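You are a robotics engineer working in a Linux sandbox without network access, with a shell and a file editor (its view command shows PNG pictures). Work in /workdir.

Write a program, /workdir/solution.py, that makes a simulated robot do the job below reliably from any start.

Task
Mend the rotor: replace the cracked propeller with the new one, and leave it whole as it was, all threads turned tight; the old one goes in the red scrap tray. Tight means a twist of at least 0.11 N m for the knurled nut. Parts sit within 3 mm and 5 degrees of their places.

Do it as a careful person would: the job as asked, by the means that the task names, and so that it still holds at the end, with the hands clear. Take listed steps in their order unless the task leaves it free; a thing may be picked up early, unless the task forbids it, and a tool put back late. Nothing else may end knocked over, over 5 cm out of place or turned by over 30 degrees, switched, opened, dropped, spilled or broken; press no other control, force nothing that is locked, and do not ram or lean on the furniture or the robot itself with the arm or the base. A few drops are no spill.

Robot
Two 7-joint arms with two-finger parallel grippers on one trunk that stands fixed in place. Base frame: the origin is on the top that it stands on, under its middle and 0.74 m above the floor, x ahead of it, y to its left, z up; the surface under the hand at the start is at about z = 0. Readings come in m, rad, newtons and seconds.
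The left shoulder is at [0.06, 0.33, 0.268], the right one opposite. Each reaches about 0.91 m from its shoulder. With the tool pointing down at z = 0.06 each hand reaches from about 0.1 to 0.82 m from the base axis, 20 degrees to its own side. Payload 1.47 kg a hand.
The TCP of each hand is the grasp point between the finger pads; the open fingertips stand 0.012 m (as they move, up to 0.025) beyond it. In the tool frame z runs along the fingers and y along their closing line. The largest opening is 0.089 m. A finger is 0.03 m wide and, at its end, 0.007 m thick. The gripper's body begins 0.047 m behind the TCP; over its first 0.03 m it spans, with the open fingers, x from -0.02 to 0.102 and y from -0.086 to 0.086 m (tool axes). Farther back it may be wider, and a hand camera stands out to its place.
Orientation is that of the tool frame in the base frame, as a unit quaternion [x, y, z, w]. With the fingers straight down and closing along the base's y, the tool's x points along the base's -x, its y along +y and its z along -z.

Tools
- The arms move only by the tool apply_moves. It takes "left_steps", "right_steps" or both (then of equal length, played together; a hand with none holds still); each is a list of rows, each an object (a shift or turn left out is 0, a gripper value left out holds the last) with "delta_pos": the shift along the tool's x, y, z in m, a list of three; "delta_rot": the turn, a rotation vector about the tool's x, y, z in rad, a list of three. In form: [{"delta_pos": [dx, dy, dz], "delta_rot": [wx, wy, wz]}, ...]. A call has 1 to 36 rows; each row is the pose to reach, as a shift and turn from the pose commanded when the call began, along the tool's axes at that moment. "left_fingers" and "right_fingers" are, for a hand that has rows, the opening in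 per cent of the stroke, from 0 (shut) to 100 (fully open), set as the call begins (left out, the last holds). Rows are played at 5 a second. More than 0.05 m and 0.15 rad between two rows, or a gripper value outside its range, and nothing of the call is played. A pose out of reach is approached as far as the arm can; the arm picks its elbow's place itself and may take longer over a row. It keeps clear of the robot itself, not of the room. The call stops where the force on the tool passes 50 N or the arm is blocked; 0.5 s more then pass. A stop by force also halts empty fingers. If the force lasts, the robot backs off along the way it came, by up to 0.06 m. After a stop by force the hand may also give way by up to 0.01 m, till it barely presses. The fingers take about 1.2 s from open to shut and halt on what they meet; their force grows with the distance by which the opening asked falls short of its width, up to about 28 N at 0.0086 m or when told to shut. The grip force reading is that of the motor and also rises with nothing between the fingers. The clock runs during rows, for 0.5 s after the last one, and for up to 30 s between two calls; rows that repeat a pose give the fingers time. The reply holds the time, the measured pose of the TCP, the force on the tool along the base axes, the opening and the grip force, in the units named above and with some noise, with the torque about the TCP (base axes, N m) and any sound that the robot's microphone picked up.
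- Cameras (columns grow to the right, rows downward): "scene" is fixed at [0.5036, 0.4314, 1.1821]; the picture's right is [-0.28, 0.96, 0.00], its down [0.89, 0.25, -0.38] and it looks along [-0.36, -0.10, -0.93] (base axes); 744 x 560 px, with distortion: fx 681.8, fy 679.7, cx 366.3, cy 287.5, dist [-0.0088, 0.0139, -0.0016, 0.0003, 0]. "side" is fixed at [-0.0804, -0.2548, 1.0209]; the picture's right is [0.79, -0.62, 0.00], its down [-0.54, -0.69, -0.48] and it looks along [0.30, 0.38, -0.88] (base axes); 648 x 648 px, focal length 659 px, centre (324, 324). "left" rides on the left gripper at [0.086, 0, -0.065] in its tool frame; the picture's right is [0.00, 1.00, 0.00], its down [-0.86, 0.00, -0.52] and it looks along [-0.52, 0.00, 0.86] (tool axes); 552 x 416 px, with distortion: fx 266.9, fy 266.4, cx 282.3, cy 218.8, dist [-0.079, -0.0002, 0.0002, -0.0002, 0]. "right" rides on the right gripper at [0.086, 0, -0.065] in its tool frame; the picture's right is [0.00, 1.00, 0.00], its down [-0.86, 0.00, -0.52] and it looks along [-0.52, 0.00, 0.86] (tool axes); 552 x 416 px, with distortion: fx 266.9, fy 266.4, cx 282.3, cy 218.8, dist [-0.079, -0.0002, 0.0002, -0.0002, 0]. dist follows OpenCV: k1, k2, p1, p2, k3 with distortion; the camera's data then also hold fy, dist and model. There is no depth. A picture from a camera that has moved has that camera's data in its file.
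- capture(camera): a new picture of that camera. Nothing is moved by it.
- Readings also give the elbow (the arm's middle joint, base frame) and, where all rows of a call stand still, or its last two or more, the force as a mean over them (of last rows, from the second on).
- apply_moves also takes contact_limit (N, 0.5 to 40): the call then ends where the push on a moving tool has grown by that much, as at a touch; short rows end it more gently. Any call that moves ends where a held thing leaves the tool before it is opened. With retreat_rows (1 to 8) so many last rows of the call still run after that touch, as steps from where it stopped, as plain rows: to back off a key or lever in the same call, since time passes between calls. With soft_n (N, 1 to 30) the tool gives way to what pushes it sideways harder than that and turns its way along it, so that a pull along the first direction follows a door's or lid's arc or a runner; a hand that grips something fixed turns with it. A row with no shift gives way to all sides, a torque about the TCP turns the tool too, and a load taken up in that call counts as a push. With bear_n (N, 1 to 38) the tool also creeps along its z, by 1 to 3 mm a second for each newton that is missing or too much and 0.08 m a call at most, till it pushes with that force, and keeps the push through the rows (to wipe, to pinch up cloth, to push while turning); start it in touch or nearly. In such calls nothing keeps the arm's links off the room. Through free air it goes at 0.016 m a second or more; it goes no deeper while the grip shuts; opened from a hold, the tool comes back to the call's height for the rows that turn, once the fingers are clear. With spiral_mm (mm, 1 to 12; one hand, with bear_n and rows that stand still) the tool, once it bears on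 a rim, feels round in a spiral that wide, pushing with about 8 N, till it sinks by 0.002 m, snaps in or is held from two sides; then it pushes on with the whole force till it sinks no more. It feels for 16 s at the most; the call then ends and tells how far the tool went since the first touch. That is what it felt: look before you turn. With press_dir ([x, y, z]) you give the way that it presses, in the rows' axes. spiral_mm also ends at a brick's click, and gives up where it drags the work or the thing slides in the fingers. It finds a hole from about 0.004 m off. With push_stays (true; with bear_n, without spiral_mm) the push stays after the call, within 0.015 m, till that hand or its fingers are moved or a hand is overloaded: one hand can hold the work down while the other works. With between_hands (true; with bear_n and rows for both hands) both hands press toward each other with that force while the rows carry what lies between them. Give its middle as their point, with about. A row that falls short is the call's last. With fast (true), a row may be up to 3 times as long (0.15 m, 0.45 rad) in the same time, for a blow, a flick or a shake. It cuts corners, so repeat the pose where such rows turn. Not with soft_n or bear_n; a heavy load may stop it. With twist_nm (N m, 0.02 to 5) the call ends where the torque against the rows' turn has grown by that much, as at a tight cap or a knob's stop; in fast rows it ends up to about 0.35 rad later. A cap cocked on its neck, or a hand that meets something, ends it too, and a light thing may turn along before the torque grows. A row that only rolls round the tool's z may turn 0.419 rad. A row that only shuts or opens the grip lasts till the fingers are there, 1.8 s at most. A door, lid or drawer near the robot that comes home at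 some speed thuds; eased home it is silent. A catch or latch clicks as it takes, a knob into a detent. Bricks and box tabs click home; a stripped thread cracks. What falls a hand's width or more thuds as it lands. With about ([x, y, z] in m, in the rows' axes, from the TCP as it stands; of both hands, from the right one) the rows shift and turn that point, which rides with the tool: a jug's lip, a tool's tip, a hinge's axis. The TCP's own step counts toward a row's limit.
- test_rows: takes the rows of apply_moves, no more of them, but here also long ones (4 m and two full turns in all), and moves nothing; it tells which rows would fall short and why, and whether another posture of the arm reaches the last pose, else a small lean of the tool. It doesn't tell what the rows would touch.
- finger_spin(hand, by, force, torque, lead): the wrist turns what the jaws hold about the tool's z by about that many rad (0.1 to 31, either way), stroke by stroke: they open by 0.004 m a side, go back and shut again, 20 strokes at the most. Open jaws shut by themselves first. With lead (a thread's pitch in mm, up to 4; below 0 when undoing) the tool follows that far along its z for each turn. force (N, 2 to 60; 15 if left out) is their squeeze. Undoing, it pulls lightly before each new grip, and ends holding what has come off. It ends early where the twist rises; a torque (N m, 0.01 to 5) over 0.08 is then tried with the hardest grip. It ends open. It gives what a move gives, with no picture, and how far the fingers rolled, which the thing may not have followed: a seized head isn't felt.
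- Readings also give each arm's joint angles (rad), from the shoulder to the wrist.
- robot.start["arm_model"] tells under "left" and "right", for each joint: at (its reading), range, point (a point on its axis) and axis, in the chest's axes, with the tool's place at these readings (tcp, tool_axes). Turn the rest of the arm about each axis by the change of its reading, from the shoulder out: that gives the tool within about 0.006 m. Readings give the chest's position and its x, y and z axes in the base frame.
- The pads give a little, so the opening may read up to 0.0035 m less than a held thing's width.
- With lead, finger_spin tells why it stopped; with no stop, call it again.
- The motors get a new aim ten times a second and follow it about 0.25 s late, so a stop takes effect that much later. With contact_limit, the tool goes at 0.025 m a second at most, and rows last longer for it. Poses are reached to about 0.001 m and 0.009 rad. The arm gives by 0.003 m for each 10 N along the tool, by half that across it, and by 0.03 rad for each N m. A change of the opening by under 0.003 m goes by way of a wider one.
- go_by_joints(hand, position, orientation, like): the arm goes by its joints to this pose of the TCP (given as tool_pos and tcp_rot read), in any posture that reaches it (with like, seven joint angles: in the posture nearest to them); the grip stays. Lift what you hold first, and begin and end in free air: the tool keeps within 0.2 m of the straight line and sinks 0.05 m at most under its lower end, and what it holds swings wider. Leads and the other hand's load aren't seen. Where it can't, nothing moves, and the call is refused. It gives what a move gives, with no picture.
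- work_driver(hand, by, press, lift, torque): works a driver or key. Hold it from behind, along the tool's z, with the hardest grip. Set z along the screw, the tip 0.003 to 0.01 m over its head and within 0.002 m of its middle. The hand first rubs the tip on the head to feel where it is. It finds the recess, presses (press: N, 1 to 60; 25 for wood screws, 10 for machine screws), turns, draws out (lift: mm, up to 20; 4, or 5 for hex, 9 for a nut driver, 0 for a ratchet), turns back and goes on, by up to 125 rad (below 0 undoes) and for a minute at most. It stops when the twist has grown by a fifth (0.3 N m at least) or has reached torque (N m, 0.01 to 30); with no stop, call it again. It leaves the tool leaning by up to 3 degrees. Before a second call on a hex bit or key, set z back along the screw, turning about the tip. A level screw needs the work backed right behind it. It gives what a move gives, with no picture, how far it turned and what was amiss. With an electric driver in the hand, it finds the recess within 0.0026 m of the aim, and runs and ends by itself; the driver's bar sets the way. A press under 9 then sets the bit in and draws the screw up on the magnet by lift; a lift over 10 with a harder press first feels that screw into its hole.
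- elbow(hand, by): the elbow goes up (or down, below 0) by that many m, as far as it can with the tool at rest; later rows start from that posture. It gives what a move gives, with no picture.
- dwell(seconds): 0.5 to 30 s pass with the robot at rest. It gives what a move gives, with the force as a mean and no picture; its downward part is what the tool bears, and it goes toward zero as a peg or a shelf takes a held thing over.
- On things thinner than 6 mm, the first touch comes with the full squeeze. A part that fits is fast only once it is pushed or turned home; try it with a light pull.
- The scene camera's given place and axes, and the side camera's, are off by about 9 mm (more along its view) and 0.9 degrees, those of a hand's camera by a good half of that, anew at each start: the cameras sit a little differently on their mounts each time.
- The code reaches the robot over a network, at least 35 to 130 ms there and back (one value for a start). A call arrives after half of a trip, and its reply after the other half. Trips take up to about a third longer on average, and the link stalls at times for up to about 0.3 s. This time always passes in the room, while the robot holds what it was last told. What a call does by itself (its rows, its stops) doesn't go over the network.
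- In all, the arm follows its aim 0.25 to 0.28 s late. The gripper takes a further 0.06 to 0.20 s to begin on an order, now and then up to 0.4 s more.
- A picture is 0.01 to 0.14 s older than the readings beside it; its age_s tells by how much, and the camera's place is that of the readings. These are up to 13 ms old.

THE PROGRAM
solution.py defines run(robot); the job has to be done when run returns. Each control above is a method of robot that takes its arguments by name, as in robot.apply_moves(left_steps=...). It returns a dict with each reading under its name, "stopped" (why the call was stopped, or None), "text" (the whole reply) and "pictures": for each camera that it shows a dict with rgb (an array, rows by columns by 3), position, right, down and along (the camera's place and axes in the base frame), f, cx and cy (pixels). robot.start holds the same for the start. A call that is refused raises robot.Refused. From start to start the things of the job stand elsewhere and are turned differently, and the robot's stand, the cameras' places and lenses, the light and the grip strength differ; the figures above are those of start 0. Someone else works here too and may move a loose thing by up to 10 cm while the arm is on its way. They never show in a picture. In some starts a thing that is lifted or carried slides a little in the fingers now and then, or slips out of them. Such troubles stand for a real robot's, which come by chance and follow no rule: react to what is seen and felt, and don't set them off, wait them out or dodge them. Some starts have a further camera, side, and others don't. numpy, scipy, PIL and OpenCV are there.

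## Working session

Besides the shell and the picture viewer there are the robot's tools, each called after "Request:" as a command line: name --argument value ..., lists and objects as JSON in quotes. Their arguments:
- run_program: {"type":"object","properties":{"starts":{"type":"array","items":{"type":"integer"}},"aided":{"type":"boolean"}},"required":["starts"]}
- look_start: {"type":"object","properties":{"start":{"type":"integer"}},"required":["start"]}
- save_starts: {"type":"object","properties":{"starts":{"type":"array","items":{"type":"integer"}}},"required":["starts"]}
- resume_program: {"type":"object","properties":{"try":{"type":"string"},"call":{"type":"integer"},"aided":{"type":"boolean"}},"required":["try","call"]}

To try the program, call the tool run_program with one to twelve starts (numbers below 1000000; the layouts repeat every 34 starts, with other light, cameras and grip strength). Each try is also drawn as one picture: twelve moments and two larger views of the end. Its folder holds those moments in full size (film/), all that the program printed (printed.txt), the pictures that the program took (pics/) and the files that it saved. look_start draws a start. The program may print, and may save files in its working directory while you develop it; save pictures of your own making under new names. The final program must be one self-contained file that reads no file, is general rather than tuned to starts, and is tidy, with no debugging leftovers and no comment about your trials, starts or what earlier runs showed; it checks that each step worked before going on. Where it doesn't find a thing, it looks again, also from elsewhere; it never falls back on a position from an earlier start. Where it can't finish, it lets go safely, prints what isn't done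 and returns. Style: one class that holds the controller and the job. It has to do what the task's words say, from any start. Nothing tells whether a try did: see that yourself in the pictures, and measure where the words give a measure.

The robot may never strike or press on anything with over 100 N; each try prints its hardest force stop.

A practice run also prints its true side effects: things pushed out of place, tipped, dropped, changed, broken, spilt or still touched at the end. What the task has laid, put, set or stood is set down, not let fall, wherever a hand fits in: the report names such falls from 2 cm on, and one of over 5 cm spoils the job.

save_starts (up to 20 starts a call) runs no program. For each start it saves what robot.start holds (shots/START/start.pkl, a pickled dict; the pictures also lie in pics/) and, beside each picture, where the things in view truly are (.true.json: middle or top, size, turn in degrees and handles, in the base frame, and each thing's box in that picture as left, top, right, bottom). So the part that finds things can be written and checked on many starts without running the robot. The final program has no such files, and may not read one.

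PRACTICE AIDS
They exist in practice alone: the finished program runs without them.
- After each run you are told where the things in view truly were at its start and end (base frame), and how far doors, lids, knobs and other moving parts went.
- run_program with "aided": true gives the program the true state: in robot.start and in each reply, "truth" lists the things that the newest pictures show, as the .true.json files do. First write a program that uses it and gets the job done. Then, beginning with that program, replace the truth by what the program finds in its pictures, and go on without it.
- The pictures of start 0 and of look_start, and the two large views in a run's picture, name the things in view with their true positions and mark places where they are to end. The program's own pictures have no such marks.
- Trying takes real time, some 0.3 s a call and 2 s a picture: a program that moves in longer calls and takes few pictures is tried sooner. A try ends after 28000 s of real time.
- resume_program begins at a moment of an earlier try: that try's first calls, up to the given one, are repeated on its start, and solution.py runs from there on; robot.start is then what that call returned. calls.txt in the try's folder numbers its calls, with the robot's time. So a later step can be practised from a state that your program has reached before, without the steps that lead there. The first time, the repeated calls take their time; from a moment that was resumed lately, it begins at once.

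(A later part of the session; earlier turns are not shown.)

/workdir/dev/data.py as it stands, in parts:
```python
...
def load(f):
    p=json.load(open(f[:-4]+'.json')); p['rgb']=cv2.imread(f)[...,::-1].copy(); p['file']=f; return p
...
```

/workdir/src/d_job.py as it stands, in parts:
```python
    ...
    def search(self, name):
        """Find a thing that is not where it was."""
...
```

```bash
cd /workdir; python3 - <<'E'
import pickle,glob,numpy as np
np.set_printoptions(precision=2,suppress=True,linewidth=200)
for s in (19,2,4):
    print(s)
    for f in sorted(glob.glob(f'runs/037_start{s}/state*.pkl'))[:13]:
        import sys; sys.path.insert(0,'.')
        d=pickle.load(open(f,'rb')); st=d['_state']
        print('  ',f[-12:-4],np.array(st['right_tool_pos']),np.array(st['right_joint angles']),np.array(st['right_elbow']))
E
grep -h -A1 "^>> grasp" runs/037*/log.txt | grep -v "^--" | paste - - | awk '{print $3,$4,$5,$(NF-12),$(NF-11),$(NF-10),$(NF-9)}' | head -0; python3 - <<'E'
import re,glob,numpy as np,collections
D=collections.defaultdict(list)
for f in glob.glob('/workdir/runs/037*/log.txt'):
    L=open(f).read().split('\n')
    for i,l in enumerate(L):
        m=re.match(r'>> grasp (.*) ([0-9.]+)$',l)
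        if m:
            p=re.search(r'\[(-?[0-9.]+), (-?[0-9.]+), (-?[0-9.]+)\]',[k for k in L[i-6:i] if k.startswith('#') and 'capture' not in k][-1])
            g={'spinner':.066,'plate':.0217,'nut':.033,'propeller':.0267}[m.group(1).split()[-1]]
            D[(m.group(1).split()[-1],m.group(2))].append(round(1000*(float(p.group(3))-g-float(m.group(2))),1))
for k,v in D.items(): print(k,np.mean(v).round(1),np.std(v).round(1),sorted(v)[:3],sorted(v)[-4:])
E
```

```text
19
   ate01_21 [0.39 0.06 0.33] [ 0.86  0.1   0.01  1.62 -0.    1.41  2.35] [ 0.11 -0.27  0.56]
   ate02_46 [0.24 0.3  0.17] [ 1.06  0.74  0.36  1.19 -0.25  1.25  0.4 ] [ 0.16 -0.12  0.45]
   ate03_46 [0.24 0.3  0.17] [ 1.06  0.74  0.36  1.19 -0.25  1.25  0.4 ] [ 0.16 -0.12  0.45]
   ate04_63 [0.38 0.2  0.17] [ 0.98  0.55  0.05  1.45 -0.03  1.14  1.56] [ 0.17 -0.16  0.49]
   ate05_81 [0.24 0.3  0.13] [ 1.06  0.76  0.35  1.26 -0.26  1.16  0.41] [ 0.16 -0.11  0.45]
   te06_144 [0.46 0.12 0.17] [ 0.94  0.5  -0.13  1.54  0.07  1.11  2.37] [ 0.18 -0.18  0.5 ]
   te07_205 [0.46 0.04 0.17] [ 0.62  0.3   0.14  1.83 -0.05  1.01  0.78] [ 0.17 -0.25  0.53]
   te08_222 [ 0.38 -0.02  0.17] [ 0.72 -0.01  0.05  2.23  0.    0.92  1.55] [ 0.09 -0.3   0.56]
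   te09_240 [0.16 0.08 0.17] [ 0.6  -0.12  0.72  2.32  0.1   0.91 -1.35] [ 0.04 -0.3   0.56]
   te10_290 [ 0.52 -0.21  0.4 ] [ 0.02  0.04  0.24  1.5  -0.01  1.6   0.01] [ 0.12 -0.32  0.56]
   te11_319 [0.25 0.3  0.12] [ 0.79  0.92  0.81  1.25 -0.66  1.24  0.04] [ 0.21 -0.12  0.42]
2
   ate01_21 [0.39 0.06 0.33] [ 0.86  0.1   0.01  1.62 -0.    1.41  2.35] [ 0.11 -0.27  0.55]
   ate02_50 [0.25 0.29 0.17] [ 1.04  0.72  0.38  1.22 -0.26  1.25  0.38] [ 0.16 -0.12  0.45]
   ate03_50 [0.25 0.29 0.17] [ 1.04  0.72  0.38  1.22 -0.26  1.25  0.38] [ 0.16 -0.12  0.45]
   ate04_69 [0.36 0.16 0.17] [ 0.41  0.52  0.75  1.67 -0.39  1.11 -1.64] [ 0.21 -0.23  0.5 ]
   ate05_89 [0.25 0.3  0.13] [ 1.04  0.77  0.37  1.26 -0.28  1.16  0.4 ] [ 0.16 -0.12  0.44]
   te06_151 [0.24 0.06 0.17] [ 0.77 -0.07  0.37  2.29  0.03  0.91  0.33] [ 0.06 -0.3   0.57]
   te07_212 [ 0.4  -0.04  0.17] [0.5  0.   0.2  2.22 0.01 0.92 0.68] [ 0.1  -0.29  0.56]
   te08_240 [ 0.42 -0.12  0.17] [ 0.15 -0.11  0.37  2.33  0.05  0.91 -2.14] [ 0.07 -0.31  0.56]
   te09_258 [0.16 0.06 0.17] [ 0.64 -0.2   0.67  2.38  0.15  0.91 -0.64] [ 0.03 -0.31  0.56]
   te10_310 [ 0.53 -0.21  0.4 ] [ 0.12  0.04  0.14  1.5  -0.    1.6  -0.  ] [ 0.12 -0.32  0.56]
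   te11_362 [0.24 0.3  0.12] [ 0.74  0.98  0.94  1.22 -0.77  1.3   0.06] [ 0.23 -0.12  0.41]
4
   ate01_21 [0.39 0.07 0.33] [ 0.94  0.13 -0.06  1.6   0.01  1.41  2.34] [ 0.11 -0.26  0.55]
   ate02_46 [0.25 0.3  0.17] [ 1.09  0.73  0.31  1.19 -0.22  1.25  0.38] [ 0.15 -0.12  0.45]
   ate03_46 [0.25 0.3  0.17] [ 1.09  0.73  0.31  1.19 -0.22  1.25  0.38] [ 0.15 -0.12  0.45]
   ate04_64 [ 0.4  -0.08  0.17] [ 0.71 -0.09 -0.07  2.32 -0.01  0.91  0.1 ] [ 0.08 -0.32  0.56]
   ate05_83 [0.24 0.3  0.13] [ 1.05  0.78  0.37  1.23 -0.28  1.18  0.42] [ 0.16 -0.11  0.44]
   te06_146 [0.32 0.12 0.17] [ 0.32  0.3   0.79  1.94 -0.26  1.   -2.17] [ 0.17 -0.26  0.53]
   te07_208 [0.18 0.12 0.17] [ 0.96  0.06  0.35  2.15 -0.03  0.93  1.32] [ 0.08 -0.26  0.56]
   te08_226 [0.6  0.06 0.17] [ 0.63  0.77 -0.01  1.09 -0.    1.28  1.67] [ 0.25 -0.19  0.45]
   te09_245 [0.38 0.04 0.17] [ 0.4   0.14  0.47  2.06 -0.08  0.95 -1.97] [ 0.13 -0.27  0.55]
   te10_299 [ 0.52 -0.21  0.4 ] [ 0.08  0.04  0.18  1.5  -0.01  1.6   0.01] [ 0.12 -0.32  0.56]
   te11_352 [0.25 0.3  0.12] [ 0.92  0.83  0.57  1.26 -0.45  1.18 -0.07] [ 0.19 -0.12  0.43]
   te12_377 [0.24 0.3  0.13] [ 0.95  0.82  0.54  1.24 -0.42  1.19  1.5 ] [ 0.18 -0.12  0.43]
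   te13_445 [0.25 0.32 0.1 ] [ 1.1   0.9   0.33  1.11 -0.28  1.17  1.42] [ 0.16 -0.09  0.41]
('spinner', '0.0640') -0.2 0.5 [-1.0, -0.7, -0.7] [0.2, 0.4, 0.4, 0.5]
('plate', '0.0550') 0.4 1.5 [-2.8, -0.8, -0.4] [0.6, 0.9, 2.1, 3.8]
('propeller', '0.0420') -0.4 1.3 [-2.8, -1.9, -1.4] [0.3, 0.4, 1.0, 2.3]
('propeller', '0.0000') 0.1 1.0 [-2.3, -1.8, -1.5] [1.5, 1.5, 1.6, 1.6]
('plate', '0.0000') -0.2 0.9 [-2.3, -1.2, -0.2] [0.2, 0.3, 0.6, 1.0]
('nut', '0.0000') -0.0 0.7 [-1.2, -0.9, -0.7] [0.7, 1.0, 1.3, 1.7]
('spinner', '0.0000') 0.6 0.6 [-0.1, 0.1, 0.3] [0.4, 0.9, 1.3, 1.7]
```

```bash
cd /workdir; ls; ls src dev; wc -l src/*; cat src/build.sh; cat src/a_head.py
```

```text
__pycache__
dev
pics
runs
shots
solution.py
src
start0
dev:
base.py
data.py
e1.py
e10.py
e11.py
e12.py
e13.py
e14.py
e15.py
e16.py
e17.py
e18.py
e19.py
e2.py
e20.py
e21.py
e22.py
e23.py
e3.py
e4.py
e5.py
e6.py
e7.py
e8.py
e9.py
ed.py
last.sh
lay.py
runlog.py
s1.py
sheet.py
t1.py
t2.py
t3.py
t4.py
v1.py
v2.py
v3.py
why.sh

src:
a_head.py
b_vision.py
build.sh
c_motion.py
d_job.py
harness.py
  107 src/a_head.py
  233 src/b_vision.py
    6 src/build.sh
  293 src/c_motion.py
  484 src/d_job.py
   88 src/harness.py
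 1211 total
#!/bin/bash
# build.sh final | dev [extra line]
cd /workdir/src
cat a_head.py b_vision.py c_motion.py d_job.py > ../solution.py
if [ "$1" != final ]; then cat harness.py >> ../solution.py; echo "$2" >> ../solution.py; fi
python3 -m py_compile ../solution.py && wc -l ../solution.py
"""Replace the cracked propeller of a rotor and lay the old one in the scrap tray.

A place is (x, y, yaw) in the base frame. The hands always point straight down, so a pose
is (x, y, z, heading), the heading being the way from the TCP to the hand's camera.
"""
from itertools import permutations, product
from types import SimpleNamespace as Record

import cv2
import numpy as np
from scipy.optimize import least_squares
from scipy.spatial.transform import Rotation

# grip: TCP height over the part's underside; span: its width between the fingers;
# gape: the opening that goes round it; turn: heading less yaw (None for a round part);
# seat: height of its underside on the rotor; waist: height of its outline's middle.
PROPELLER = Record(length=0.34, width=0.028, height=0.013, colour='slim', waist=0.007,
                   grip=0.0267, span=0.026, gape=0.044, turn=0.0, seat=0.042)
PLATE = Record(length=0.064, width=0.024, height=0.008, colour='blue', waist=0.004,
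               grip=0.0217, span=0.064, gape=0.08, turn=np.pi / 2, seat=0.055)
NUT = Record(length=0.022, width=0.022, height=0.019, colour='slim', waist=0.011,
             grip=0.033, span=0.022, gape=0.04, turn=None, seat=0.0635)
SPINNER = Record(length=0.074, width=0.074, height=0.055, colour='yellow', waist=0.016,
                 grip=0.066, span=0.024, gape=0.054, turn=None, seat=0.064)
TRAY = Record(length=0.37, width=0.1, height=0.03, colour='red', waist=0.015,
              turn=0.0, floor=0.004, wall=0.004)
NEW, OLD, NUTS = 'new propeller', 'cracked propeller', ('first nut', 'second nut')
PARTS = {NEW: PROPELLER, OLD: PROPELLER, 'plate': PLATE, NUTS[0]: NUT, NUTS[1]: NUT,
         'spinner': SPINNER, 'tray': TRAY}

STUD_OFFSET, STUD_TOP, PIN_TOP = 0.022, 0.0703, 0.0745
CABLE = (0.29, 0.036, 0.045)                             # length, width, height, across the blades
ROTOR_SHAPE = ((0.12, 0.12, 0.02), (0.34, 0.036, 0.056), (0.07, 0.05, 0.09))
NUT_GRIP = 0.102                                         # TCP height that clears the centre pin
NUT_GAPE = 0.0303                                        # opening that clears the other nut
THREAD = 6 * 2 * np.pi                                   # from a nut's first bite to its seat
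TIGHT = 0.16                                             # N m, well over the 0.11 asked for

MAST = np.zeros(2)                                       # where the trunk stands on the bench
ARM = 0.65                                               # from the shoulder to the wrist
STROKE = 0.089                                           # widest opening
LOW, HIGH, TALL = 0.17, 0.32, 0.27                       # travel heights; height of clutter
MAP_MIDDLE, MAP_REACH, MAP_CELL = np.array([0.3, 0.0]), 1.0, 0.005
PARKED = (0.5, -0.6, -1.6, 1.5, 0.0, 1.3, 0.0)           # joints: leaning away behind the bench
UPRIGHT = (0.9, -0.3, 0.0, 0.9, 0.0, 0.7, 0.0)           # joints: straight up over its own base
TRIES = 8


def unit(angle):
    return np.stack([np.cos(angle), np.sin(angle)], axis=-1)


def bearing(vector):
    return np.arctan2(vector[..., 1], vector[..., 0])


def wrap(angle, period=2 * np.pi):
    return (angle + period / 2) % period - period / 2


def distance(a, b):
    return np.linalg.norm(np.asarray(a)[..., :2] - np.asarray(b)[..., :2], axis=-1)


def apart(a, b):
    """How far apart two poses are, a turn counting as a shift of the hand's rim."""
    return np.linalg.norm((a - b) * [1, 1, 1, 0.15], axis=-1)


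def shifted(place, along, across=0.0):
    """The place moved along and across its own yaw."""
    return np.array([*(place[:2] + along * unit(place[2]) + across * unit(place[2] + np.pi / 2)),
                     place[2]])


def within(points, place, length, width):
    """Which points lie in the rectangle at the place."""
    offset = points - place[:2]
    return ((np.abs(offset @ unit(place[2])) <= length / 2)
            & (np.abs(offset @ unit(place[2] + np.pi / 2)) <= width / 2))


def grid(middle, reach, cell):
    """Points of a square grid, indexed by x and then by y."""
    steps = np.arange(-round(reach / cell), round(reach / cell) + 1) * cell
    return np.stack(np.meshgrid(middle[0] + steps, middle[1] + steps, indexing='ij'), axis=-1)


def disc(radius, cell):
    return (distance(grid((0, 0), radius, cell), (0, 0)) <= radius + cell / 4).astype(np.uint8)


def ring(radius, cell):
    return disc(radius, cell) & (distance(grid((0, 0), radius, cell), (0, 0)) > 0.87 * radius)


def on_map(layer, points):
    """The values of a map of the bench at points."""
    cells = np.clip(np.rint((points - MAP_MIDDLE + MAP_REACH) / MAP_CELL).astype(int), 0, len(layer) - 1)
    return layer[cells[..., 0], cells[..., 1]]


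def pointing_down(heading):
    cos, sin = unit(heading)
    return np.array([[cos, sin, 0], [sin, -cos, 0], [0, 0, -1.0]])
```

```bash
cd /workdir; cat src/c_motion.py
```

```text
    # Room on the bench

    def chart(self, view):
        """Note as empty the space through which the view shows the bench or the tray."""
        for z, empty in self.empty.items():
            empty |= self.from_above(view, 'ground', self.cells, z) > 0.5

    def heights(self, without):
        """A map of the heights of all things but one; space never seen empty counts as tall."""
        unknown = ~np.all(list(self.empty.values()), axis=0)
        clutter = cv2.morphologyEx(unknown.astype(np.uint8), cv2.MORPH_OPEN, disc(0.03, MAP_CELL))
        heights = TALL * clutter * (self.cells[..., 0] > 0.16) * (distance(self.cells, self.rotor) > 0.12)
        boxes = [(self.rotor, *box) for box in ROTOR_SHAPE] + [(self.cable(), *CABLE)]
        if 'spinner' in self.mounted:
            boxes.append((self.rotor, SPINNER.length, SPINNER.width, SPINNER.seat + SPINNER.height))
        boxes += [(place, PARTS[name].length, PARTS[name].width, PARTS[name].height)
                  for name, place in self.places.items() if name != without]
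        if NEW in self.places and without != NEW:
            boxes.append((self.drawn_out(self.places[NEW]), PROPELLER.length, PROPELLER.width, PROPELLER.height))
        for place, length, width, height in boxes:
            heights = np.maximum(heights, height * within(self.cells, place, length, width))
        for column in (MAST, *self.base.values()):
            heights[distance(self.cells, column) < 0.055] = 1.0
        return heights

    def cable(self):
        return self.rotor + [0, 0, np.pi / 2]

    def drawn_out(self, place):
        """A propeller's place, moved lengthwise till it no longer lies under the rotor's cable."""
        blades = np.linspace(-0.5, 0.5, 35)[:, None] * PROPELLER.length * unit(place[2])
        places = (shifted(place, 0.01 * step) for step in sorted(range(-20, 21), key=abs))
        return next((moved for moved in places
                     if not within(moved[:2] + blades, self.cable(), CABLE[0] + 0.03, CABLE[1] + 0.02).any()), place)

    @staticmethod
    def room(taken, poses, discs):
        """The least distance from discs (x, y, radius in the hand's axes) to the taken cells."""
        free = cv2.distanceTransform((~taken).astype(np.uint8), cv2.DIST_L2, 5) * MAP_CELL
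        ahead, aside = unit(poses[..., 3]), unit(poses[..., 3] + np.pi / 2)
        return np.min([on_map(free, poses[..., :2] + x * ahead + y * aside) - radius
                       for x, y, radius in discs], axis=0)

    @staticmethod
    def footprint(part):
        """Discs that cover a gripped part."""
        reach = (part.length - part.width) / 2
        return [(*(along * unit(part.turn or 0.0)), part.width / 2 + 0.002)
                for along in np.linspace(-reach, reach, 1 + int(reach / 0.01))]

    def clearance(self, poses, name=None):
        """The free distance round the hand, with a part in it, at poses of one height."""
        name = name or self.load
        part, heights, z = PARTS.get(name), self.heights(name), poses[..., 2].min()
        side = (part.gape if part else self.opening()) / 2
        levels = [(-0.025, [(0, side + 0.004, 0.016), (0, -side - 0.004, 0.016)]),
                  (0.005, [(0, side + 0.015, 0.018), (0, -side - 0.015, 0.018)]),
                  (0.047, [(0, 0, 0.045), (0, 0.058, 0.028), (0, -0.058, 0.028), (0.085, 0, 0.028)])]
        if part:
            levels.append((-part.grip, self.footprint(part)))
        return np.min([self.room(heights > max(z + bottom - 0.006, 0), poses, discs)
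                       for bottom, discs in levels], axis=0)

    def reach_margin(self, hand, points, z=LOW):
        """How far points lie inside the hand's working ring and clear of the robot's columns.

        The arm farther from the rotor stands by the end of the bench, where a wall may be.
        It works stretched out, so that its elbow never swings back behind its shoulder.
        """
        base = self.base[hand]
        arm = np.asarray(points)[..., :2] - base
        reach = np.linalg.norm(arm, axis=-1)
        least = 0.2 if hand == self.inner else 0.35 + 0.3 * np.clip(z - LOW, 0, HIGH - LOW)
        margins = [reach - least, 0.065 + np.sqrt(ARM ** 2 - z ** 2) - reach]
        for column in (MAST, *(self.base[other] for other in self.base if other != hand)):
            share = np.clip(arm @ (column - base) / (reach ** 2 + 1e-9), 0, 1)
            margins.append(distance(base + share[..., None] * arm, column) - 0.11)
        return np.min(margins, axis=0)

    def free_places(self, name, hands):
        """Places where a part can be set down and picked up again by the hands, best first."""
        part = PARTS[name]
        points = self.cells[::4, ::4].reshape(-1, 2)
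        points = points[np.all([self.reach_margin(hand, points) > 0.025 for hand in hands], axis=0)
                        & (distance(points, self.rotor) < 0.55)]
        headings = self.front + np.arange(24) * np.pi / 12
        poses = np.array([[(*point, part.grip, heading) for heading in headings] for point in points])
        taken = (self.heights(name) > 0) | ~self.empty[0.0]
        gap = np.minimum(self.room(taken, poses, self.footprint(part)) - 0.02, self.clearance(poses, name))
        score = np.full(gap.shape, 0.028)
        for hand in hands:
            roll = wrap(poses[..., 3] - bearing(poses[..., :2] - self.base[hand]))
            usable = np.where(np.abs(roll) < 2.5, gap, -1)
            if part.turn is not None:
                usable = np.maximum(usable, np.roll(usable, 12, axis=1))
            score = np.minimum(score, usable)
        score = np.where(score > 0, 20 * score - distance(poses, self.rotor)
                         - 0.02 * np.abs(wrap(headings - self.front)), -np.inf)
        places = []
        while len(places) < 5 and np.isfinite(score.max()):
            pose = poses[np.unravel_index(np.argmax(score), score.shape)]
            places.append(np.array([*pose[:2], pose[3] - (part.turn or 0.0)]))
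            score[distance(poses, pose) < 0.035] = -np.inf
        if not places:
            raise RuntimeError(f'there is no room on the bench for the {name}')
        return places

    # The working arm

    def measured(self, hand):
        return (np.array(self.state[f'{hand}_tool_pos']),
                Rotation.from_quat(self.state[f'{hand}_tcp_rot']).as_matrix())

    def tcp(self):
        return np.array(self.state[f'{self.hand}_tool_pos'])

    def opening(self):
        return self.state[f'{self.hand}_opening']

    def pose_at(self, point, z, heading):
        """A pose whose heading is unwound to within the wrist's range."""
        azimuth = bearing(np.asarray(point)[:2] - self.base[self.hand])
        return np.array([*point[:2], z, azimuth + wrap(heading - azimuth)])

    def pose(self, z=None, heading=None):
        """The commanded pose, or that pose at another height or heading."""
        position, axes = self.aim[self.hand]
        roll = self.state[f'{self.hand}_joint angles'][6] * (1 if self.hand == 'left' else -1)
        rough = bearing(position[:2] - self.base[self.hand]) + roll
        return np.array([*position[:2], position[2] if z is None else z,
                         rough + wrap(bearing(axes[:, 0]) - rough) if heading is None else heading])

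    def rows(self, poses):
        position, axes = self.aim[self.hand]
        return [{'delta_pos': (axes.T @ (pose[:3] - position)).tolist(),
                 'delta_rot': Rotation.from_matrix(axes.T @ pointing_down(pose[3])).as_rotvec().tolist()}
                for pose in poses]

    @staticmethod
    def line(start, end, step, turn):
        """Evenly spaced poses after the start, up to the end."""
        count = np.ceil(max(1, np.linalg.norm(end[:3] - start[:3]) / step, abs(end[3] - start[3]) / turn))
        return list(np.linspace(start, end, int(count) + 1)[1:])

    def possible(self, corners):
        """Whether the arm can pass through the poses one after the other."""
        start = self.pose()
        if abs(corners[-1][3] - bearing(corners[-1][:2] - self.base[self.hand])) > 2.9:
            return False
        poses = [pose for leg in zip([start, *corners], corners) for pose in self.line(*leg, 0.3, 1.2)]
        rows = [{**row, 'delta_rot': [0, 0, float(start[3] - pose[3])]}
                for row, pose in zip(self.rows(poses), poses)]
        return 'every row is in reach' in self.robot.test_rows(**{f'{self.hand}_steps': rows})['text']

    def play(self, poses, opening=None, **options):
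        """Play poses as one call; tell whether it ran to its end. Raises if the load is lost."""
        hand, start = self.hand, self.pose()
        if opening is not None:
            options[f'{hand}_fingers'] = min(100.0, 100 * opening / STROKE)
        self.state = self.robot.apply_moves(**{f'{hand}_steps': self.rows(poses)}, **options)
        text = self.state['text']
        self.sounds += [line for line in text.splitlines() if line.startswith('heard')]
        ended = not self.state['stopped'] and 'out of reach' not in text
        if 'bear_n' in options or not (ended or "on the row's line" in text):
            self.aim[hand] = self.measured(hand)
            self.trust[hand] = 10 if 'now the measured one' in text else 0
        else:
            path = np.linspace(start, poses[-1], 1000)
            pose = poses[-1] if ended else path[np.argmin(np.linalg.norm(path[:, :3] - self.tcp(), axis=1))]
            self.aim[hand] = (pose[:3].copy(), pointing_down(pose[3]))
        if self.load and self.opening() < PARTS[self.load].span - 0.007:
            name, self.load = self.load, None
            if name not in self.mounted:
                self.places[name] = np.array([*self.tcp()[:2], self.pose()[3] - (PARTS[name].turn or 0.0)])
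            raise RuntimeError(f'the {name} slipped out of the fingers')
        return ended

    def move(self, pose, hold=0, **options):
        """Go straight to a pose through free air.

        Readings scatter round the commanded pose, which no reply tells, so after a touch
        it is estimated anew as their running mean.
        """
        poses = self.line(self.pose(), pose, 0.03 if self.load else 0.04, 0.14) + [pose] * hold
        for first in range(0, len(poses), 20):
            if not self.play(poses[first:first + 20], **options):
                raise RuntimeError('the arm was stopped on its way')
        hand = self.hand
        if hold or self.trust[hand] == 0:
            self.trust[hand] = min(self.trust[hand] + 1, 10)
            share, (position, axes), (seen, seen_axes) = 1 / self.trust[hand], self.aim[hand], self.measured(hand)
            tilt = Rotation.from_matrix(axes.T @ seen_axes).as_rotvec()
            self.aim[hand] = (position + share * (seen - position),
                              axes @ Rotation.from_rotvec(share * tilt).as_matrix())

    def roll(self, pose, wait=0, **options):
        """Turn quickly about the hand's own axis to a pose; tell whether it got there."""
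        start = self.pose()
        return self.play([start] * (1 + wait) + self.line(start, pose, 0.01, 0.39), **options)

    def fingers(self, opening):
        self.play([self.pose()] * 5, opening)

    def feel(self, z, force):
        """Go slowly straight up or down to a height; tell whether a touch ended that."""
        return not self.play(self.line(self.pose(), self.pose(z), 0.0015, 1)[:36], contact_limit=force)

    def rise(self, z=LOW):
        """Go straight up; where the other arm stands in the way, turn to the front first."""
        if self.pose()[2] < z - 0.002:
            if self.rotor is not None and distance(self.pose(), self.rotor) < 0.05 and not self.possible([self.pose(z)]):
                self.move(self.pose(heading=self.front))
            self.move(self.pose(z))

    def routes(self, goal):
        """A few ways to a pose, as lists of corner poses, the shortest and freest first."""
        start = self.pose()
        vias = self.cells[::12, ::12].reshape(-1, 2)
        vias = [(start[:2] + goal[:2]) / 2, start[:2], goal[:2], *vias[self.reach_margin(self.hand, vias) > 0]]
        first, last = start[3], goal[3]
        turns = ((first + last) / 2,) * 2, (first, first), (last, last), (first, last)
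        ranked = []
        for out, back in product({start[2], max(start[2], HIGH)}, {goal[2], max(goal[2], HIGH)}):
            corners = np.array([[(*start[:2], out, first), (*via, out, arrive), (*via, back, leave),
                                 (*goal[:2], back, last)] for via, (arrive, leave) in product(vias, turns)])
            costs = np.full(len(corners), 3.0 * (out - start[2] + back - goal[2]))
            for leg in range(3):
                poses = np.linspace(corners[:, leg], corners[:, leg + 1], 15, axis=1)
                roll = np.abs(poses[..., 3] - bearing(poses[..., :2] - self.base[self.hand]))
                lack = (np.maximum(0.035 - self.clearance(poses), 0) + np.maximum(roll - 2.85, 0)
                        + np.maximum(-self.reach_margin(self.hand, poses, poses[..., 2]), 0))
                costs += apart(poses[:, 0], poses[:, -1]) * (1 + ((lack / 0.005) ** 2).mean(axis=1))
            for _ in range(2):
                best = np.argmin(costs)
                ranked.append((costs[best], list(corners[best])))
                costs[distance(corners[:, 1], corners[best, 1]) < 0.05] = np.inf
        return [corners for _, corners in sorted(ranked, key=lambda route: route[0])]

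    def approach(self, poses):
        """Travel to just over the first of the poses that the arm can take, and give that pose."""
        self.rise()
        for pose in poses:
            over = np.array([*pose[:2], max(pose[2], LOW), pose[3]])
            for corners in [[]] if apart(over, self.pose()) < 0.03 else self.routes(over):
                if self.possible([*corners, over, pose]):
                    self.follow([*corners, over])
                    return pose
        raise RuntimeError(f'the {self.hand} arm cannot get to where it is needed')

    def follow(self, corners):
        """Go through corner poses, pausing only where the way really bends."""
        for corner, after in zip(corners, corners[1:]):
            here = self.pose()
            if apart(here, corner) + apart(corner, after) - apart(here, after) > 1e-4:
                self.move(corner)
        self.move(corners[-1], hold=2)

    def go_by_joints(self, joints):
        model = self.robot.start['arm_model'][self.hand]
        turn, shift = np.eye(3), np.zeros(3)
        for angle, zero, point, axis in zip(joints, model['at'], model['point'], model['axis']):
            pivot, step = turn @ point + shift, Rotation.from_rotvec(turn @ axis * (angle - zero)).as_matrix()
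            turn, shift = step @ turn, step @ (shift - pivot) + pivot
        chest = np.array(self.robot.start['chest axes']).T
        position = chest @ (turn @ model['tcp'] + shift) + self.robot.start['chest position']
        axes = chest @ turn @ np.array(model['tool_axes']).T
        self.state = self.robot.go_by_joints(
            hand=self.hand, position=position.tolist(), like=list(joints),
            orientation=Rotation.from_matrix(axes).as_quat().tolist())
        if self.state['stopped']:
            self.aim[self.hand] = self.measured(self.hand)
            raise RuntimeError(f'the {self.hand} arm was stopped on its way')
        self.aim[self.hand] = (position, axes)

    def rest(self):
        """Put the working arm out of the other's way."""
        hand = self.hand
        if hand == self.fitter:
            azimuth = 0.25 if hand == 'right' else -0.25
            point = self.base[hand] + 0.48 * unit(azimuth)
            self.approach([self.pose_at(point, 0.4, azimuth + turn) for turn in (0, 1.5, -1.5)])
        else:
            pose, joints = self.home[hand]
            self.approach([pose])
            self.go_by_joints(PARKED if hand == self.inner else UPRIGHT)

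    def use(self, hand):
        if hand != self.hand:
            self.rest()
            self.hand = hand
            if hand == self.helper:
                self.go_by_joints(self.home[hand][1])
```

```bash
cd /workdir; cat src/d_job.py
```

```text
    # Finding things

    def fixed_views(self):
        return [self.look(camera) for camera in self.robot.start['pictures'] if camera not in self.base]

    def look_round(self):
        """Turn the raised hand on the spot and look to four sides."""
        azimuth = bearing(self.tcp() - [*self.base[self.hand], 0])
        views = []
        for turn in np.copysign(1, self.pose()[3] - azimuth) * np.array([2.35, 0.8, -0.8, -2.35]):
            if self.possible([self.pose(heading=azimuth + turn)]):
                self.move(self.pose(heading=azimuth + turn), hold=2)
                views.append(self.look())
        return views

    def survey(self):
        """Find the rotor, share out the work, clear the helper away and find the other things."""
        views = [self.develop(*shot) for shot in self.robot.start['pictures'].items()]
        for view in views:
            self.chart(view)
        for self.hand, z in (('left', 0.42), ('right', 0.33)):
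            self.rise(z)
            self.home[self.hand] = (self.pose(), self.state[f'{self.hand}_joint angles'])
        for self.hand in ('right', 'left'):
            views += self.look_round() + self.fixed_views()
            score, self.rotor = max((self.spot_rotor(view) for view in views), key=lambda found: found[0])
            if score > 0.6:
                break
        else:
            raise RuntimeError('the rotor is not in sight')
        self.inner = min(self.base, key=lambda hand: distance(self.rotor, self.base[hand]))
        right_fits = self.reach_margin('right', self.rotor) > -0.025
        self.fitter, self.helper = ('right', 'left') if right_fits else ('left', 'right')
        self.face_rotor()
        self.hand = self.helper
        self.use(self.fitter)
        views += self.fixed_views()
        for name in (NEW, 'tray'):
            found = [(*self.spot(view, name, self.rotor, 0.6), view.camera in self.base) for view in views]
            score, place, _ = max(found, key=lambda entry: entry[0] + 0.04 * entry[2])
            if score > 0.6:
                self.places[name] = place
            else:
                self.search(name)

    def face_rotor(self):
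        across = self.rotor[2] + np.pi / 2
        outward = bearing(self.rotor[:2] - self.base[self.inner])
        self.front = outward + wrap(across - outward, np.pi)

    def views_round(self, place):
        """Views of a place and of the bench beside it, one by one, from different sides."""
        yield from self.fixed_views()
        for along, turn in product((0, -0.22, 0.22), (0, 1.5, -1.5)):
            point = place[:2] + along * unit(self.front + np.pi / 2)
            away = point - self.base[self.hand]
            point = self.base[self.hand] + unit(bearing(away)) * np.clip(np.linalg.norm(away), 0.4, 0.7)
            try:
                self.approach([self.pose_at(point, HIGH, self.front + turn)])
            except RuntimeError:
                continue
            yield self.look()

    def search(self, name):
        """Find a thing that is not where it was."""
        last, best = self.places.get(name, self.rotor), (0.4, None)
        for view in self.views_round(last):
            best = max(best, self.spot(view, name, last, 0.4 if name in self.places else 0.6),
                       key=lambda found: found[0])
            if best[0] > 0.7:
                break
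        if best[1] is None:
            raise RuntimeError(f'the {name} is not in sight')
        self.places[name] = best[1]

    def see_below(self, name):
        """Look for a thing under the hand and note its place; search if it is not there."""
        view, last = self.look(), self.places[name]
        place = self.measure(view, name, last)
        if place is None:
            score, rough = self.spot(view, name, last, 0.13)
            if score < 0.6:
                self.search(name)
                raise RuntimeError(f'the {name} was not where it had been')
            rough[2] = last[2] if PARTS[name].turn is None else last[2] + wrap(rough[2] - last[2], np.pi)
            place = self.measure(view, name, rough)
            if place is None:
                self.places[name] = rough
                raise RuntimeError(f'the {name} did not show clearly')
        self.places[name] = place
        return place

    def gauge_rotor(self):
        """Check the fitter's camera on the spinner, which also tells just where that is."""
        self.fingers(SPINNER.gape)
        self.approach([self.pose_at(self.rotor, z, self.front) for z in (0.26, 0.2)])
        score, place = self.spot_rotor(self.look())
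        if score < 0.6:
            raise RuntimeError('the rotor does not show under the hand')
        self.rotor = place
        self.face_rotor()
        self.approach([self.pose_at(place, 0.22, self.front)])

        def find(view):
            dome = self.outline(view, SPINNER, place, SPINNER.seat)
            return None if dome is None else dome[None, :2]

        self.rotor = self.calibrate(find, place, SPINNER.seat + SPINNER.waist, [0], (0.23, 0.23, 0.17, 0.17, 0.17), 1.0)

    def gauge_pair(self, place, z):
        """Check the hand's camera on two holes a stud spacing apart, and give their place."""
        return self.calibrate(lambda view: self.hole_pair(view, place, z, 0.02), place, z, [-STUD_OFFSET, STUD_OFFSET],
                              z + np.array([0.09, 0.09, 0.05, 0.05, 0.05]), 0.4)

    def gauge_studs(self):
        self.fingers(SPINNER.gape)
        self.approach([self.pose_at(self.rotor, LOW, self.front)])
        self.rotor = self.gauge_pair(self.rotor, NUT.seat + NUT.height)
        self.face_rotor()

    # Handling parts on the bench

    def grips(self, name, place, floor=0.0):
        """Poses that hold a part at a place, the freest first."""
        part = PARTS[name]
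        turns = (np.array([0, 1, -1, 2, -2, 3, -3, 4, -4]) * np.pi / 6 if part.turn is None
                 else part.turn + np.array([0, np.pi]))
        offset = self.hub_offset if part is PROPELLER and self.hand == self.fitter else 0.0
        poses = np.array([self.pose_at(place[:2] - offset * unit(heading), floor + part.grip, heading)
                          for heading in place[2] + turns])
        cost = -np.minimum(self.clearance(poses, name), 0.015)
        if part.turn is not None:
            cost += 0.001 * np.abs(poses[:, 3] - self.pose()[3])
        return poses[np.argsort(cost, kind='stable')]

    def over(self, place, name, height):
        """The pose nearest in heading to the present one that holds a part at a place."""
        part, heading = PARTS[name], self.pose()[3]
        if part.turn is not None:
            heading += wrap(place[2] + part.turn - heading, np.pi)
        offset = self.hub_offset if part is PROPELLER and self.hand == self.fitter else 0.0
        return np.array([*(place[:2] - offset * unit(heading)), height, heading])

    def descend(self, z):
        """Go straight down to a height, the last bit slowly and no farther than a touch."""
        self.move(self.pose(z + 0.004), contact_limit=5)
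        self.feel(z, 4)

    def grasp(self, name, floor):
        """Shut the fingers on a part that stands at that floor."""
        part = PARTS[name]
        self.fingers(0)
        if abs(self.opening() - part.span + 0.001) > 0.004:
            self.fingers(part.gape)
            raise RuntimeError(f'the fingers did not shut on the {name}')
        self.load, self.lift = name, self.tcp()[2] - floor

    def release(self):
        part, self.load = PARTS[self.load], None
        self.fingers(part.gape)

    def pick_up(self, name):
        if self.load == name:
            return
        part = PARTS[name]
        self.rise()
        self.fingers(part.gape)
        for _ in range(3):
            pose = self.approach(self.grips(name, self.places[name]))
            place = self.see_below(name)
            if apart(self.over(place, name, pose[2]), pose) < 0.025:
                break
        else:
            raise RuntimeError(f'the {name} does not stay in one place')
        if self.hand not in self.mount and part is PROPELLER:
            place = self.places[name] = self.gauge_pair(place, part.height)
            self.move(self.pose(heading=pose[3]))
        self.move(self.over(place, name, part.height + 0.055), hold=2, contact_limit=5)
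        if distance(self.see_below(name), place) > 0.012:
            raise RuntimeError(f'the {name} has moved')
        self.move(self.over(self.places[name], name, part.height + 0.055), hold=2)
        self.descend(part.grip)
        if part is not SPINNER and self.measure(self.look(), name, self.places[name], slack=0.006) is None:
            raise RuntimeError(f'the {name} is not between the fingers')
        self.grasp(name, 0.0)
        if part is PROPELLER:
            self.draw_out(self.places[name])
        self.rise()

    def draw_out(self, place):
        """Slide a gripped propeller lengthwise from under the rotor's cable, if it lies there."""
        shift = self.drawn_out(place)[:2] - place[:2]
        if shift.any():
            self.move(self.pose() + [0, 0, 0.003, 0])
            self.move(self.pose() + [*shift, 0, 0], contact_limit=5)

    def lower(self, floor, slack=0.004):
        """Lower the load till it touches, which has to be at that floor."""
        z = floor + self.lift
        try:
            self.move(self.pose(z + 0.008), contact_limit=4)
        except RuntimeError:
            self.rise()
            raise
        if not self.feel(z - 0.012, 3) or abs(self.tcp()[2] - z) > slack:
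            self.rise(z + 0.03)
            raise RuntimeError(f'the {self.load} did not come to rest at the right height')

    def park(self, hands):
        """Set the load down on the open bench, within reach of the hands."""
        name = self.load
        places = self.free_places(name, hands)
        pose = self.approach([pose for place in places for pose in self.grips(name, place)[:2]])
        place = np.array([*pose[:2], pose[3] - (PARTS[name].turn or 0.0)])
        try:
            self.lower(0.0, 0.008)
        except RuntimeError:
            self.empty[0.0][distance(self.cells, place) < 0.03] = False
            raise
        self.release()
        self.places[name] = place
        self.move(self.pose(PARTS[name].height + 0.055), hold=2)
        self.see_below(name)
        self.rise()

    def take(self, name, hand):
        """Get a part from the bench into a hand; the other brings it nearer if need be."""
        if self.load == name and self.hand == hand:
            return
        if self.reach_margin(hand, self.places[name]) < 0:
            self.use(self.helper if hand == self.fitter else self.fitter)
            self.pick_up(name)
            self.park(self.base)
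        self.use(hand)
        self.pick_up(name)

    # Work on the rotor

    def stud(self, name):
        return shifted(self.rotor, STUD_OFFSET * (2 * NUTS.index(name) - 1))[:2]

    def lift_off(self, name):
        """Grip the spinner, the plate or the propeller and draw it straight up off the rotor."""
        part = PARTS[name]
        self.rise()
        self.fingers(part.gape)
        headings = [self.front + np.pi / 2, self.front - np.pi / 2] if part is PROPELLER else [self.front]
        offsets = (0.0, 0.006, 0.011, -0.006, -0.011) if part is PROPELLER else (0.0,)
        pose = self.approach([self.pose_at(self.rotor[:2] - offset * unit(heading), part.seat + part.grip, heading)
                              for offset, heading in product(offsets, headings)])
        if part is PROPELLER:
            self.hub_offset = float((self.rotor[:2] - pose[:2]) @ unit(pose[3]))
        self.rotor_grips[NEW if name == OLD else name] = pose
        self.descend(pose[2])
        self.grasp(name, part.seat)
        if self.feel(pose[2] + (0.014 if part is SPINNER else 0.036), 25):
            self.feel(pose[2], 3)
            self.release()
            raise RuntimeError(f'the {name} does not come off')
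        self.mounted.remove(name)

    def reach_nut(self, name):
        """Hover over a stud; give the least and the greatest heading that the hand has room for."""
        stud = self.stud(name)
        pose = self.approach([self.pose_at(stud, NUT_GRIP, self.front)])
        limits = []
        for side in (-1, 1):
            turns = (turn for turn in np.arange(1.5, 0.2, -0.15)
                     if self.possible([pose, *(pose + [0, 0, up, side * (turn + 0.1)] for up in (0, 0.012))]))
            limits.append(pose[3] + side * next(turns, 0.0))
        if limits[1] - limits[0] < 0.8:
            raise RuntimeError(f'there is no room to turn the {name}')
        return limits

    def spin(self, by, force, torque):
        """Turn a nut with the wrist's own strokes; tell whether the twist rose to that torque."""
        self.state = self.robot.finger_spin(hand=self.hand, by=by, force=force, torque=torque, lead=1 if by > 0 else -1)
        self.aim[self.hand], self.trust[self.hand] = self.measured(self.hand), 0
        return 'rose to the torque' in self.state['text']

    def grip_nut(self, name):
        self.play([self.pose()] * 4, 0)
        if abs(self.opening() - NUT.span + 0.001) > 0.003:
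            self.fingers(NUT.gape)
            raise RuntimeError(f'the fingers did not shut on the {name}')

    def nut_is_fast(self):
        """Try the gripped nut with a light pull."""
        return self.feel(self.pose()[2] + 0.006, 5)

    def straddle(self, name):
        """Lower the open fingers round a nut on its stud; give the range of headings."""
        self.rise()
        self.fingers(NUT_GAPE)
        limits = self.reach_nut(name)
        self.move(self.pose(NUT_GRIP + 0.02), hold=2)
        self.move(self.pose(NUT_GRIP), contact_limit=5)
        return limits

    def unscrew(self, name):
        least, most = self.straddle(name)
        start, turned = np.array([*self.stud(name), NUT_GRIP, least]), 0.0
        self.roll(start)
        while turned < 10 * 2 * np.pi:
            self.grip_nut(name)
            self.roll(self.pose(heading=most))
            turned += most - least
            if turned > 4.5 * 2 * np.pi and not self.nut_is_fast():
                self.load, self.lift = name, self.tcp()[2] - 0.006 - STUD_TOP
                self.mounted.remove(name)
                return
            stuck = abs(self.state[f'{self.hand}_moment'][2]) > 0.1
            self.roll(start, wait=3, opening=NUT_GAPE)
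            if stuck and turned < 2 * np.pi:
                self.spin(-1.0, 60, 0.5)
                self.fingers(NUT_GAPE)
                self.move(start, hold=2)
        raise RuntimeError(f'the {name} does not come off')

    def in_hand(self):
        """How far the load's middle is from the TCP, as the hand's camera shows it."""
        name, part, tcp = self.load, PARTS[self.load], self.tcp()
        if part is SPINNER:                              # its knob is hidden; it centres itself
            return np.zeros(2)
        guess = np.array([*tcp[:2], self.pose()[3] - (part.turn or 0.0)])
        place = self.measure(self.look(), name, guess, tcp[2] - self.lift)
        if place is None:
            self.start_over(f'the {name} did not sit well in the fingers')
        return place[:2] - tcp[:2]

    def start_over(self, reason):
        """Set the load down, so that the next try grips it afresh."""
        self.park([self.hand])
        raise RuntimeError(reason)

    def line_up(self, target, top):
        """Hold the load just over a top, in line with the target."""
        self.move(self.pose(top + 0.008 + self.lift), hold=2, contact_limit=4)
        self.move(self.pose() + [*(target[:2] - self.pose()[:2] - self.in_hand()), 0, 0], hold=2)

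    def fit(self, name):
        """Put the propeller, the plate or the spinner on the rotor and push it home."""
        part = PARTS[name]
        self.take(name, self.fitter)
        self.approach([self.rotor_grips[name]])
        self.line_up(self.rotor, NUT.seat + NUT.height if part is SPINNER else PIN_TOP)
        home, self.sounds = part.seat + self.lift, []
        self.feel(home - 0.004, 4)
        if self.tcp()[2] > home + 0.0015 or part is SPINNER and 'snap' not in str(self.sounds):
            self.play([self.pose()] * 5, bear_n=10, spiral_mm=4)
        if abs(self.tcp()[2] - home) > 0.0025 or part is SPINNER and 'snap' not in str(self.sounds):
            self.feel(self.pose()[2] + 0.035, 25)
            self.start_over(f'the {name} did not go home')
        self.release()
        self.mounted.add(name)
        del self.places[name]
        self.move(self.pose(self.pose()[2] + 0.05))
        self.look()

    def start_thread(self, name, least, most):
        self.move(self.pose(STUD_TOP + 0.012 + self.lift), contact_limit=4)
        self.roll(self.pose(heading=most))
        self.line_up(self.stud(name), STUD_TOP)
        if not self.feel(STUD_TOP + self.lift - 0.005, 2.5):
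            self.start_over(f'the {name} missed its stud')
        self.roll(self.pose(heading=least), bear_n=3)
        if not self.nut_is_fast():
            self.start_over(f'the {name} did not take the thread')
        self.load, self.turned[name] = None, most - least
        self.mounted.add(name)
        del self.places[name]
        self.fingers(NUT_GAPE)

    def screw_on(self, name):
        """Run a nut down its stud till it seats."""
        if name not in self.mounted:
            self.take(name, self.fitter)
            least, most = self.reach_nut(name)
            self.start_thread(name, least, most)
            self.move(self.pose(0.106), hold=2)
            self.move(np.array([*self.stud(name), *self.pose()[2:]]), hold=2)
        else:
            least, most = self.straddle(name)
        start = np.array([*self.stud(name), NUT_GRIP, most])
        while self.turned[name] < 1.5 * THREAD:
            self.roll(start, wait=3, opening=NUT_GAPE)
            self.grip_nut(name)
            seated = not self.roll(self.pose(heading=least), twist_nm=0.08)
            self.turned[name] += most - self.pose()[3]
            if seated:
                break
        self.fingers(NUT_GAPE)
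        if not 0.7 * THREAD < self.turned[name] < 1.5 * THREAD:
            self.take_off(name)
            raise RuntimeError(f'the {name} did not run down its thread')

    def tighten(self, name):
        least, most = self.straddle(name)
        self.roll(self.pose(heading=most))
        if not self.spin(min(1.5, most - least), 30, TIGHT):
            raise RuntimeError(f'the {name} is not tight yet')
        self.rise()

    # The job

    def take_off(self, name):
        if name in self.mounted:
            (self.unscrew if name in NUTS else self.lift_off)(name)
            self.rise()
        else:
            self.pick_up(name)
        if name != OLD:
            self.park([self.fitter])
        elif self.reach_margin(self.fitter, self.places['tray']) < 0:
            self.park(self.base)

    def make_room(self):
        """Keep a place free where the old propeller can go from one hand to the other."""
        if self.reach_margin(self.fitter, self.places['tray']) < 0:
            self.places[OLD] = self.free_places(OLD, self.base)[0]

    def scrap(self):
        """Lay the old propeller in the tray, which is looked at crosswise so that both ends show."""
        reaches = self.reach_margin(self.fitter, self.places['tray']) >= 0
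        self.take(OLD, self.fitter if reaches else self.helper)
        tray = self.places['tray']
        poses = np.array([self.pose_at(tray[:2] + back * unit(heading), LOW, heading)
                          for back, heading in product((0, 0.05, 0.1), tray[2] + np.array([0.5, -0.5]) * np.pi)])
        self.approach(poses[np.argsort(-np.minimum(self.clearance(poses), 0.03), kind='stable')])
        tray = self.see_below('tray')
        self.approach(self.grips(OLD, tray, TRAY.floor))
        self.line_up(tray, TRAY.height)
        self.lower(TRAY.floor)
        self.release()
        self.places[OLD] = tray
        self.move(self.pose(0.08), hold=2)
        place = self.measure(self.look(), OLD, tray, TRAY.floor)
        tips = None if place is None else np.array([shifted(place, side * PROPELLER.length / 2)[:2] for side in (-1, 1)])
        if tips is None or not within(tips, tray, TRAY.length, TRAY.width).all():
            raise RuntimeError('the old propeller does not lie in the tray')
        self.rise()

    def persist(self, step, *arguments):
        """Do a step, starting it over after each setback."""
        for _ in range(TRIES - 1):
            try:
                return step(*arguments)
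            except (RuntimeError, self.robot.Refused) as setback:
                print(f'Trying again: {setback}.')
        return step(*arguments)

    def steps(self):
        return [('find the rotor, the new propeller and the tray', self.survey),
                ('measure the rotor', self.gauge_rotor),
                ('make room on the bench', self.make_room),
                ('take off the spinner', self.take_off, 'spinner'),
                ('measure the studs', self.gauge_studs),
                *((f'take off the {name}', self.take_off, name) for name in (*NUTS, 'plate', OLD)),
                ('scrap the cracked propeller', self.scrap),
                *((f'fit the {name}', self.fit, name) for name in (NEW, 'plate')),
                *((f'screw on the {name}', self.screw_on, name) for name in NUTS),
                *((f'tighten the {name}', self.tighten, name) for name in NUTS),
                ('fit the spinner', self.fit, 'spinner')]

    def let_go(self):
        if self.load:
            self.park([self.hand])
        self.rise(0.24)

    def run(self):
        steps = self.steps()
        try:
            while steps:
                self.persist(*steps[0][1:])
                steps.pop(0)
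        except (RuntimeError, self.robot.Refused) as failure:
            print(f'Stopped: {failure}. Not done: {"; ".join(step[0] for step in steps)}.')
        else:
            print('The rotor is mended and the cracked propeller lies in the scrap tray.')
        self.let_go()


def run(robot):
    RotorRepair(robot).run()
```

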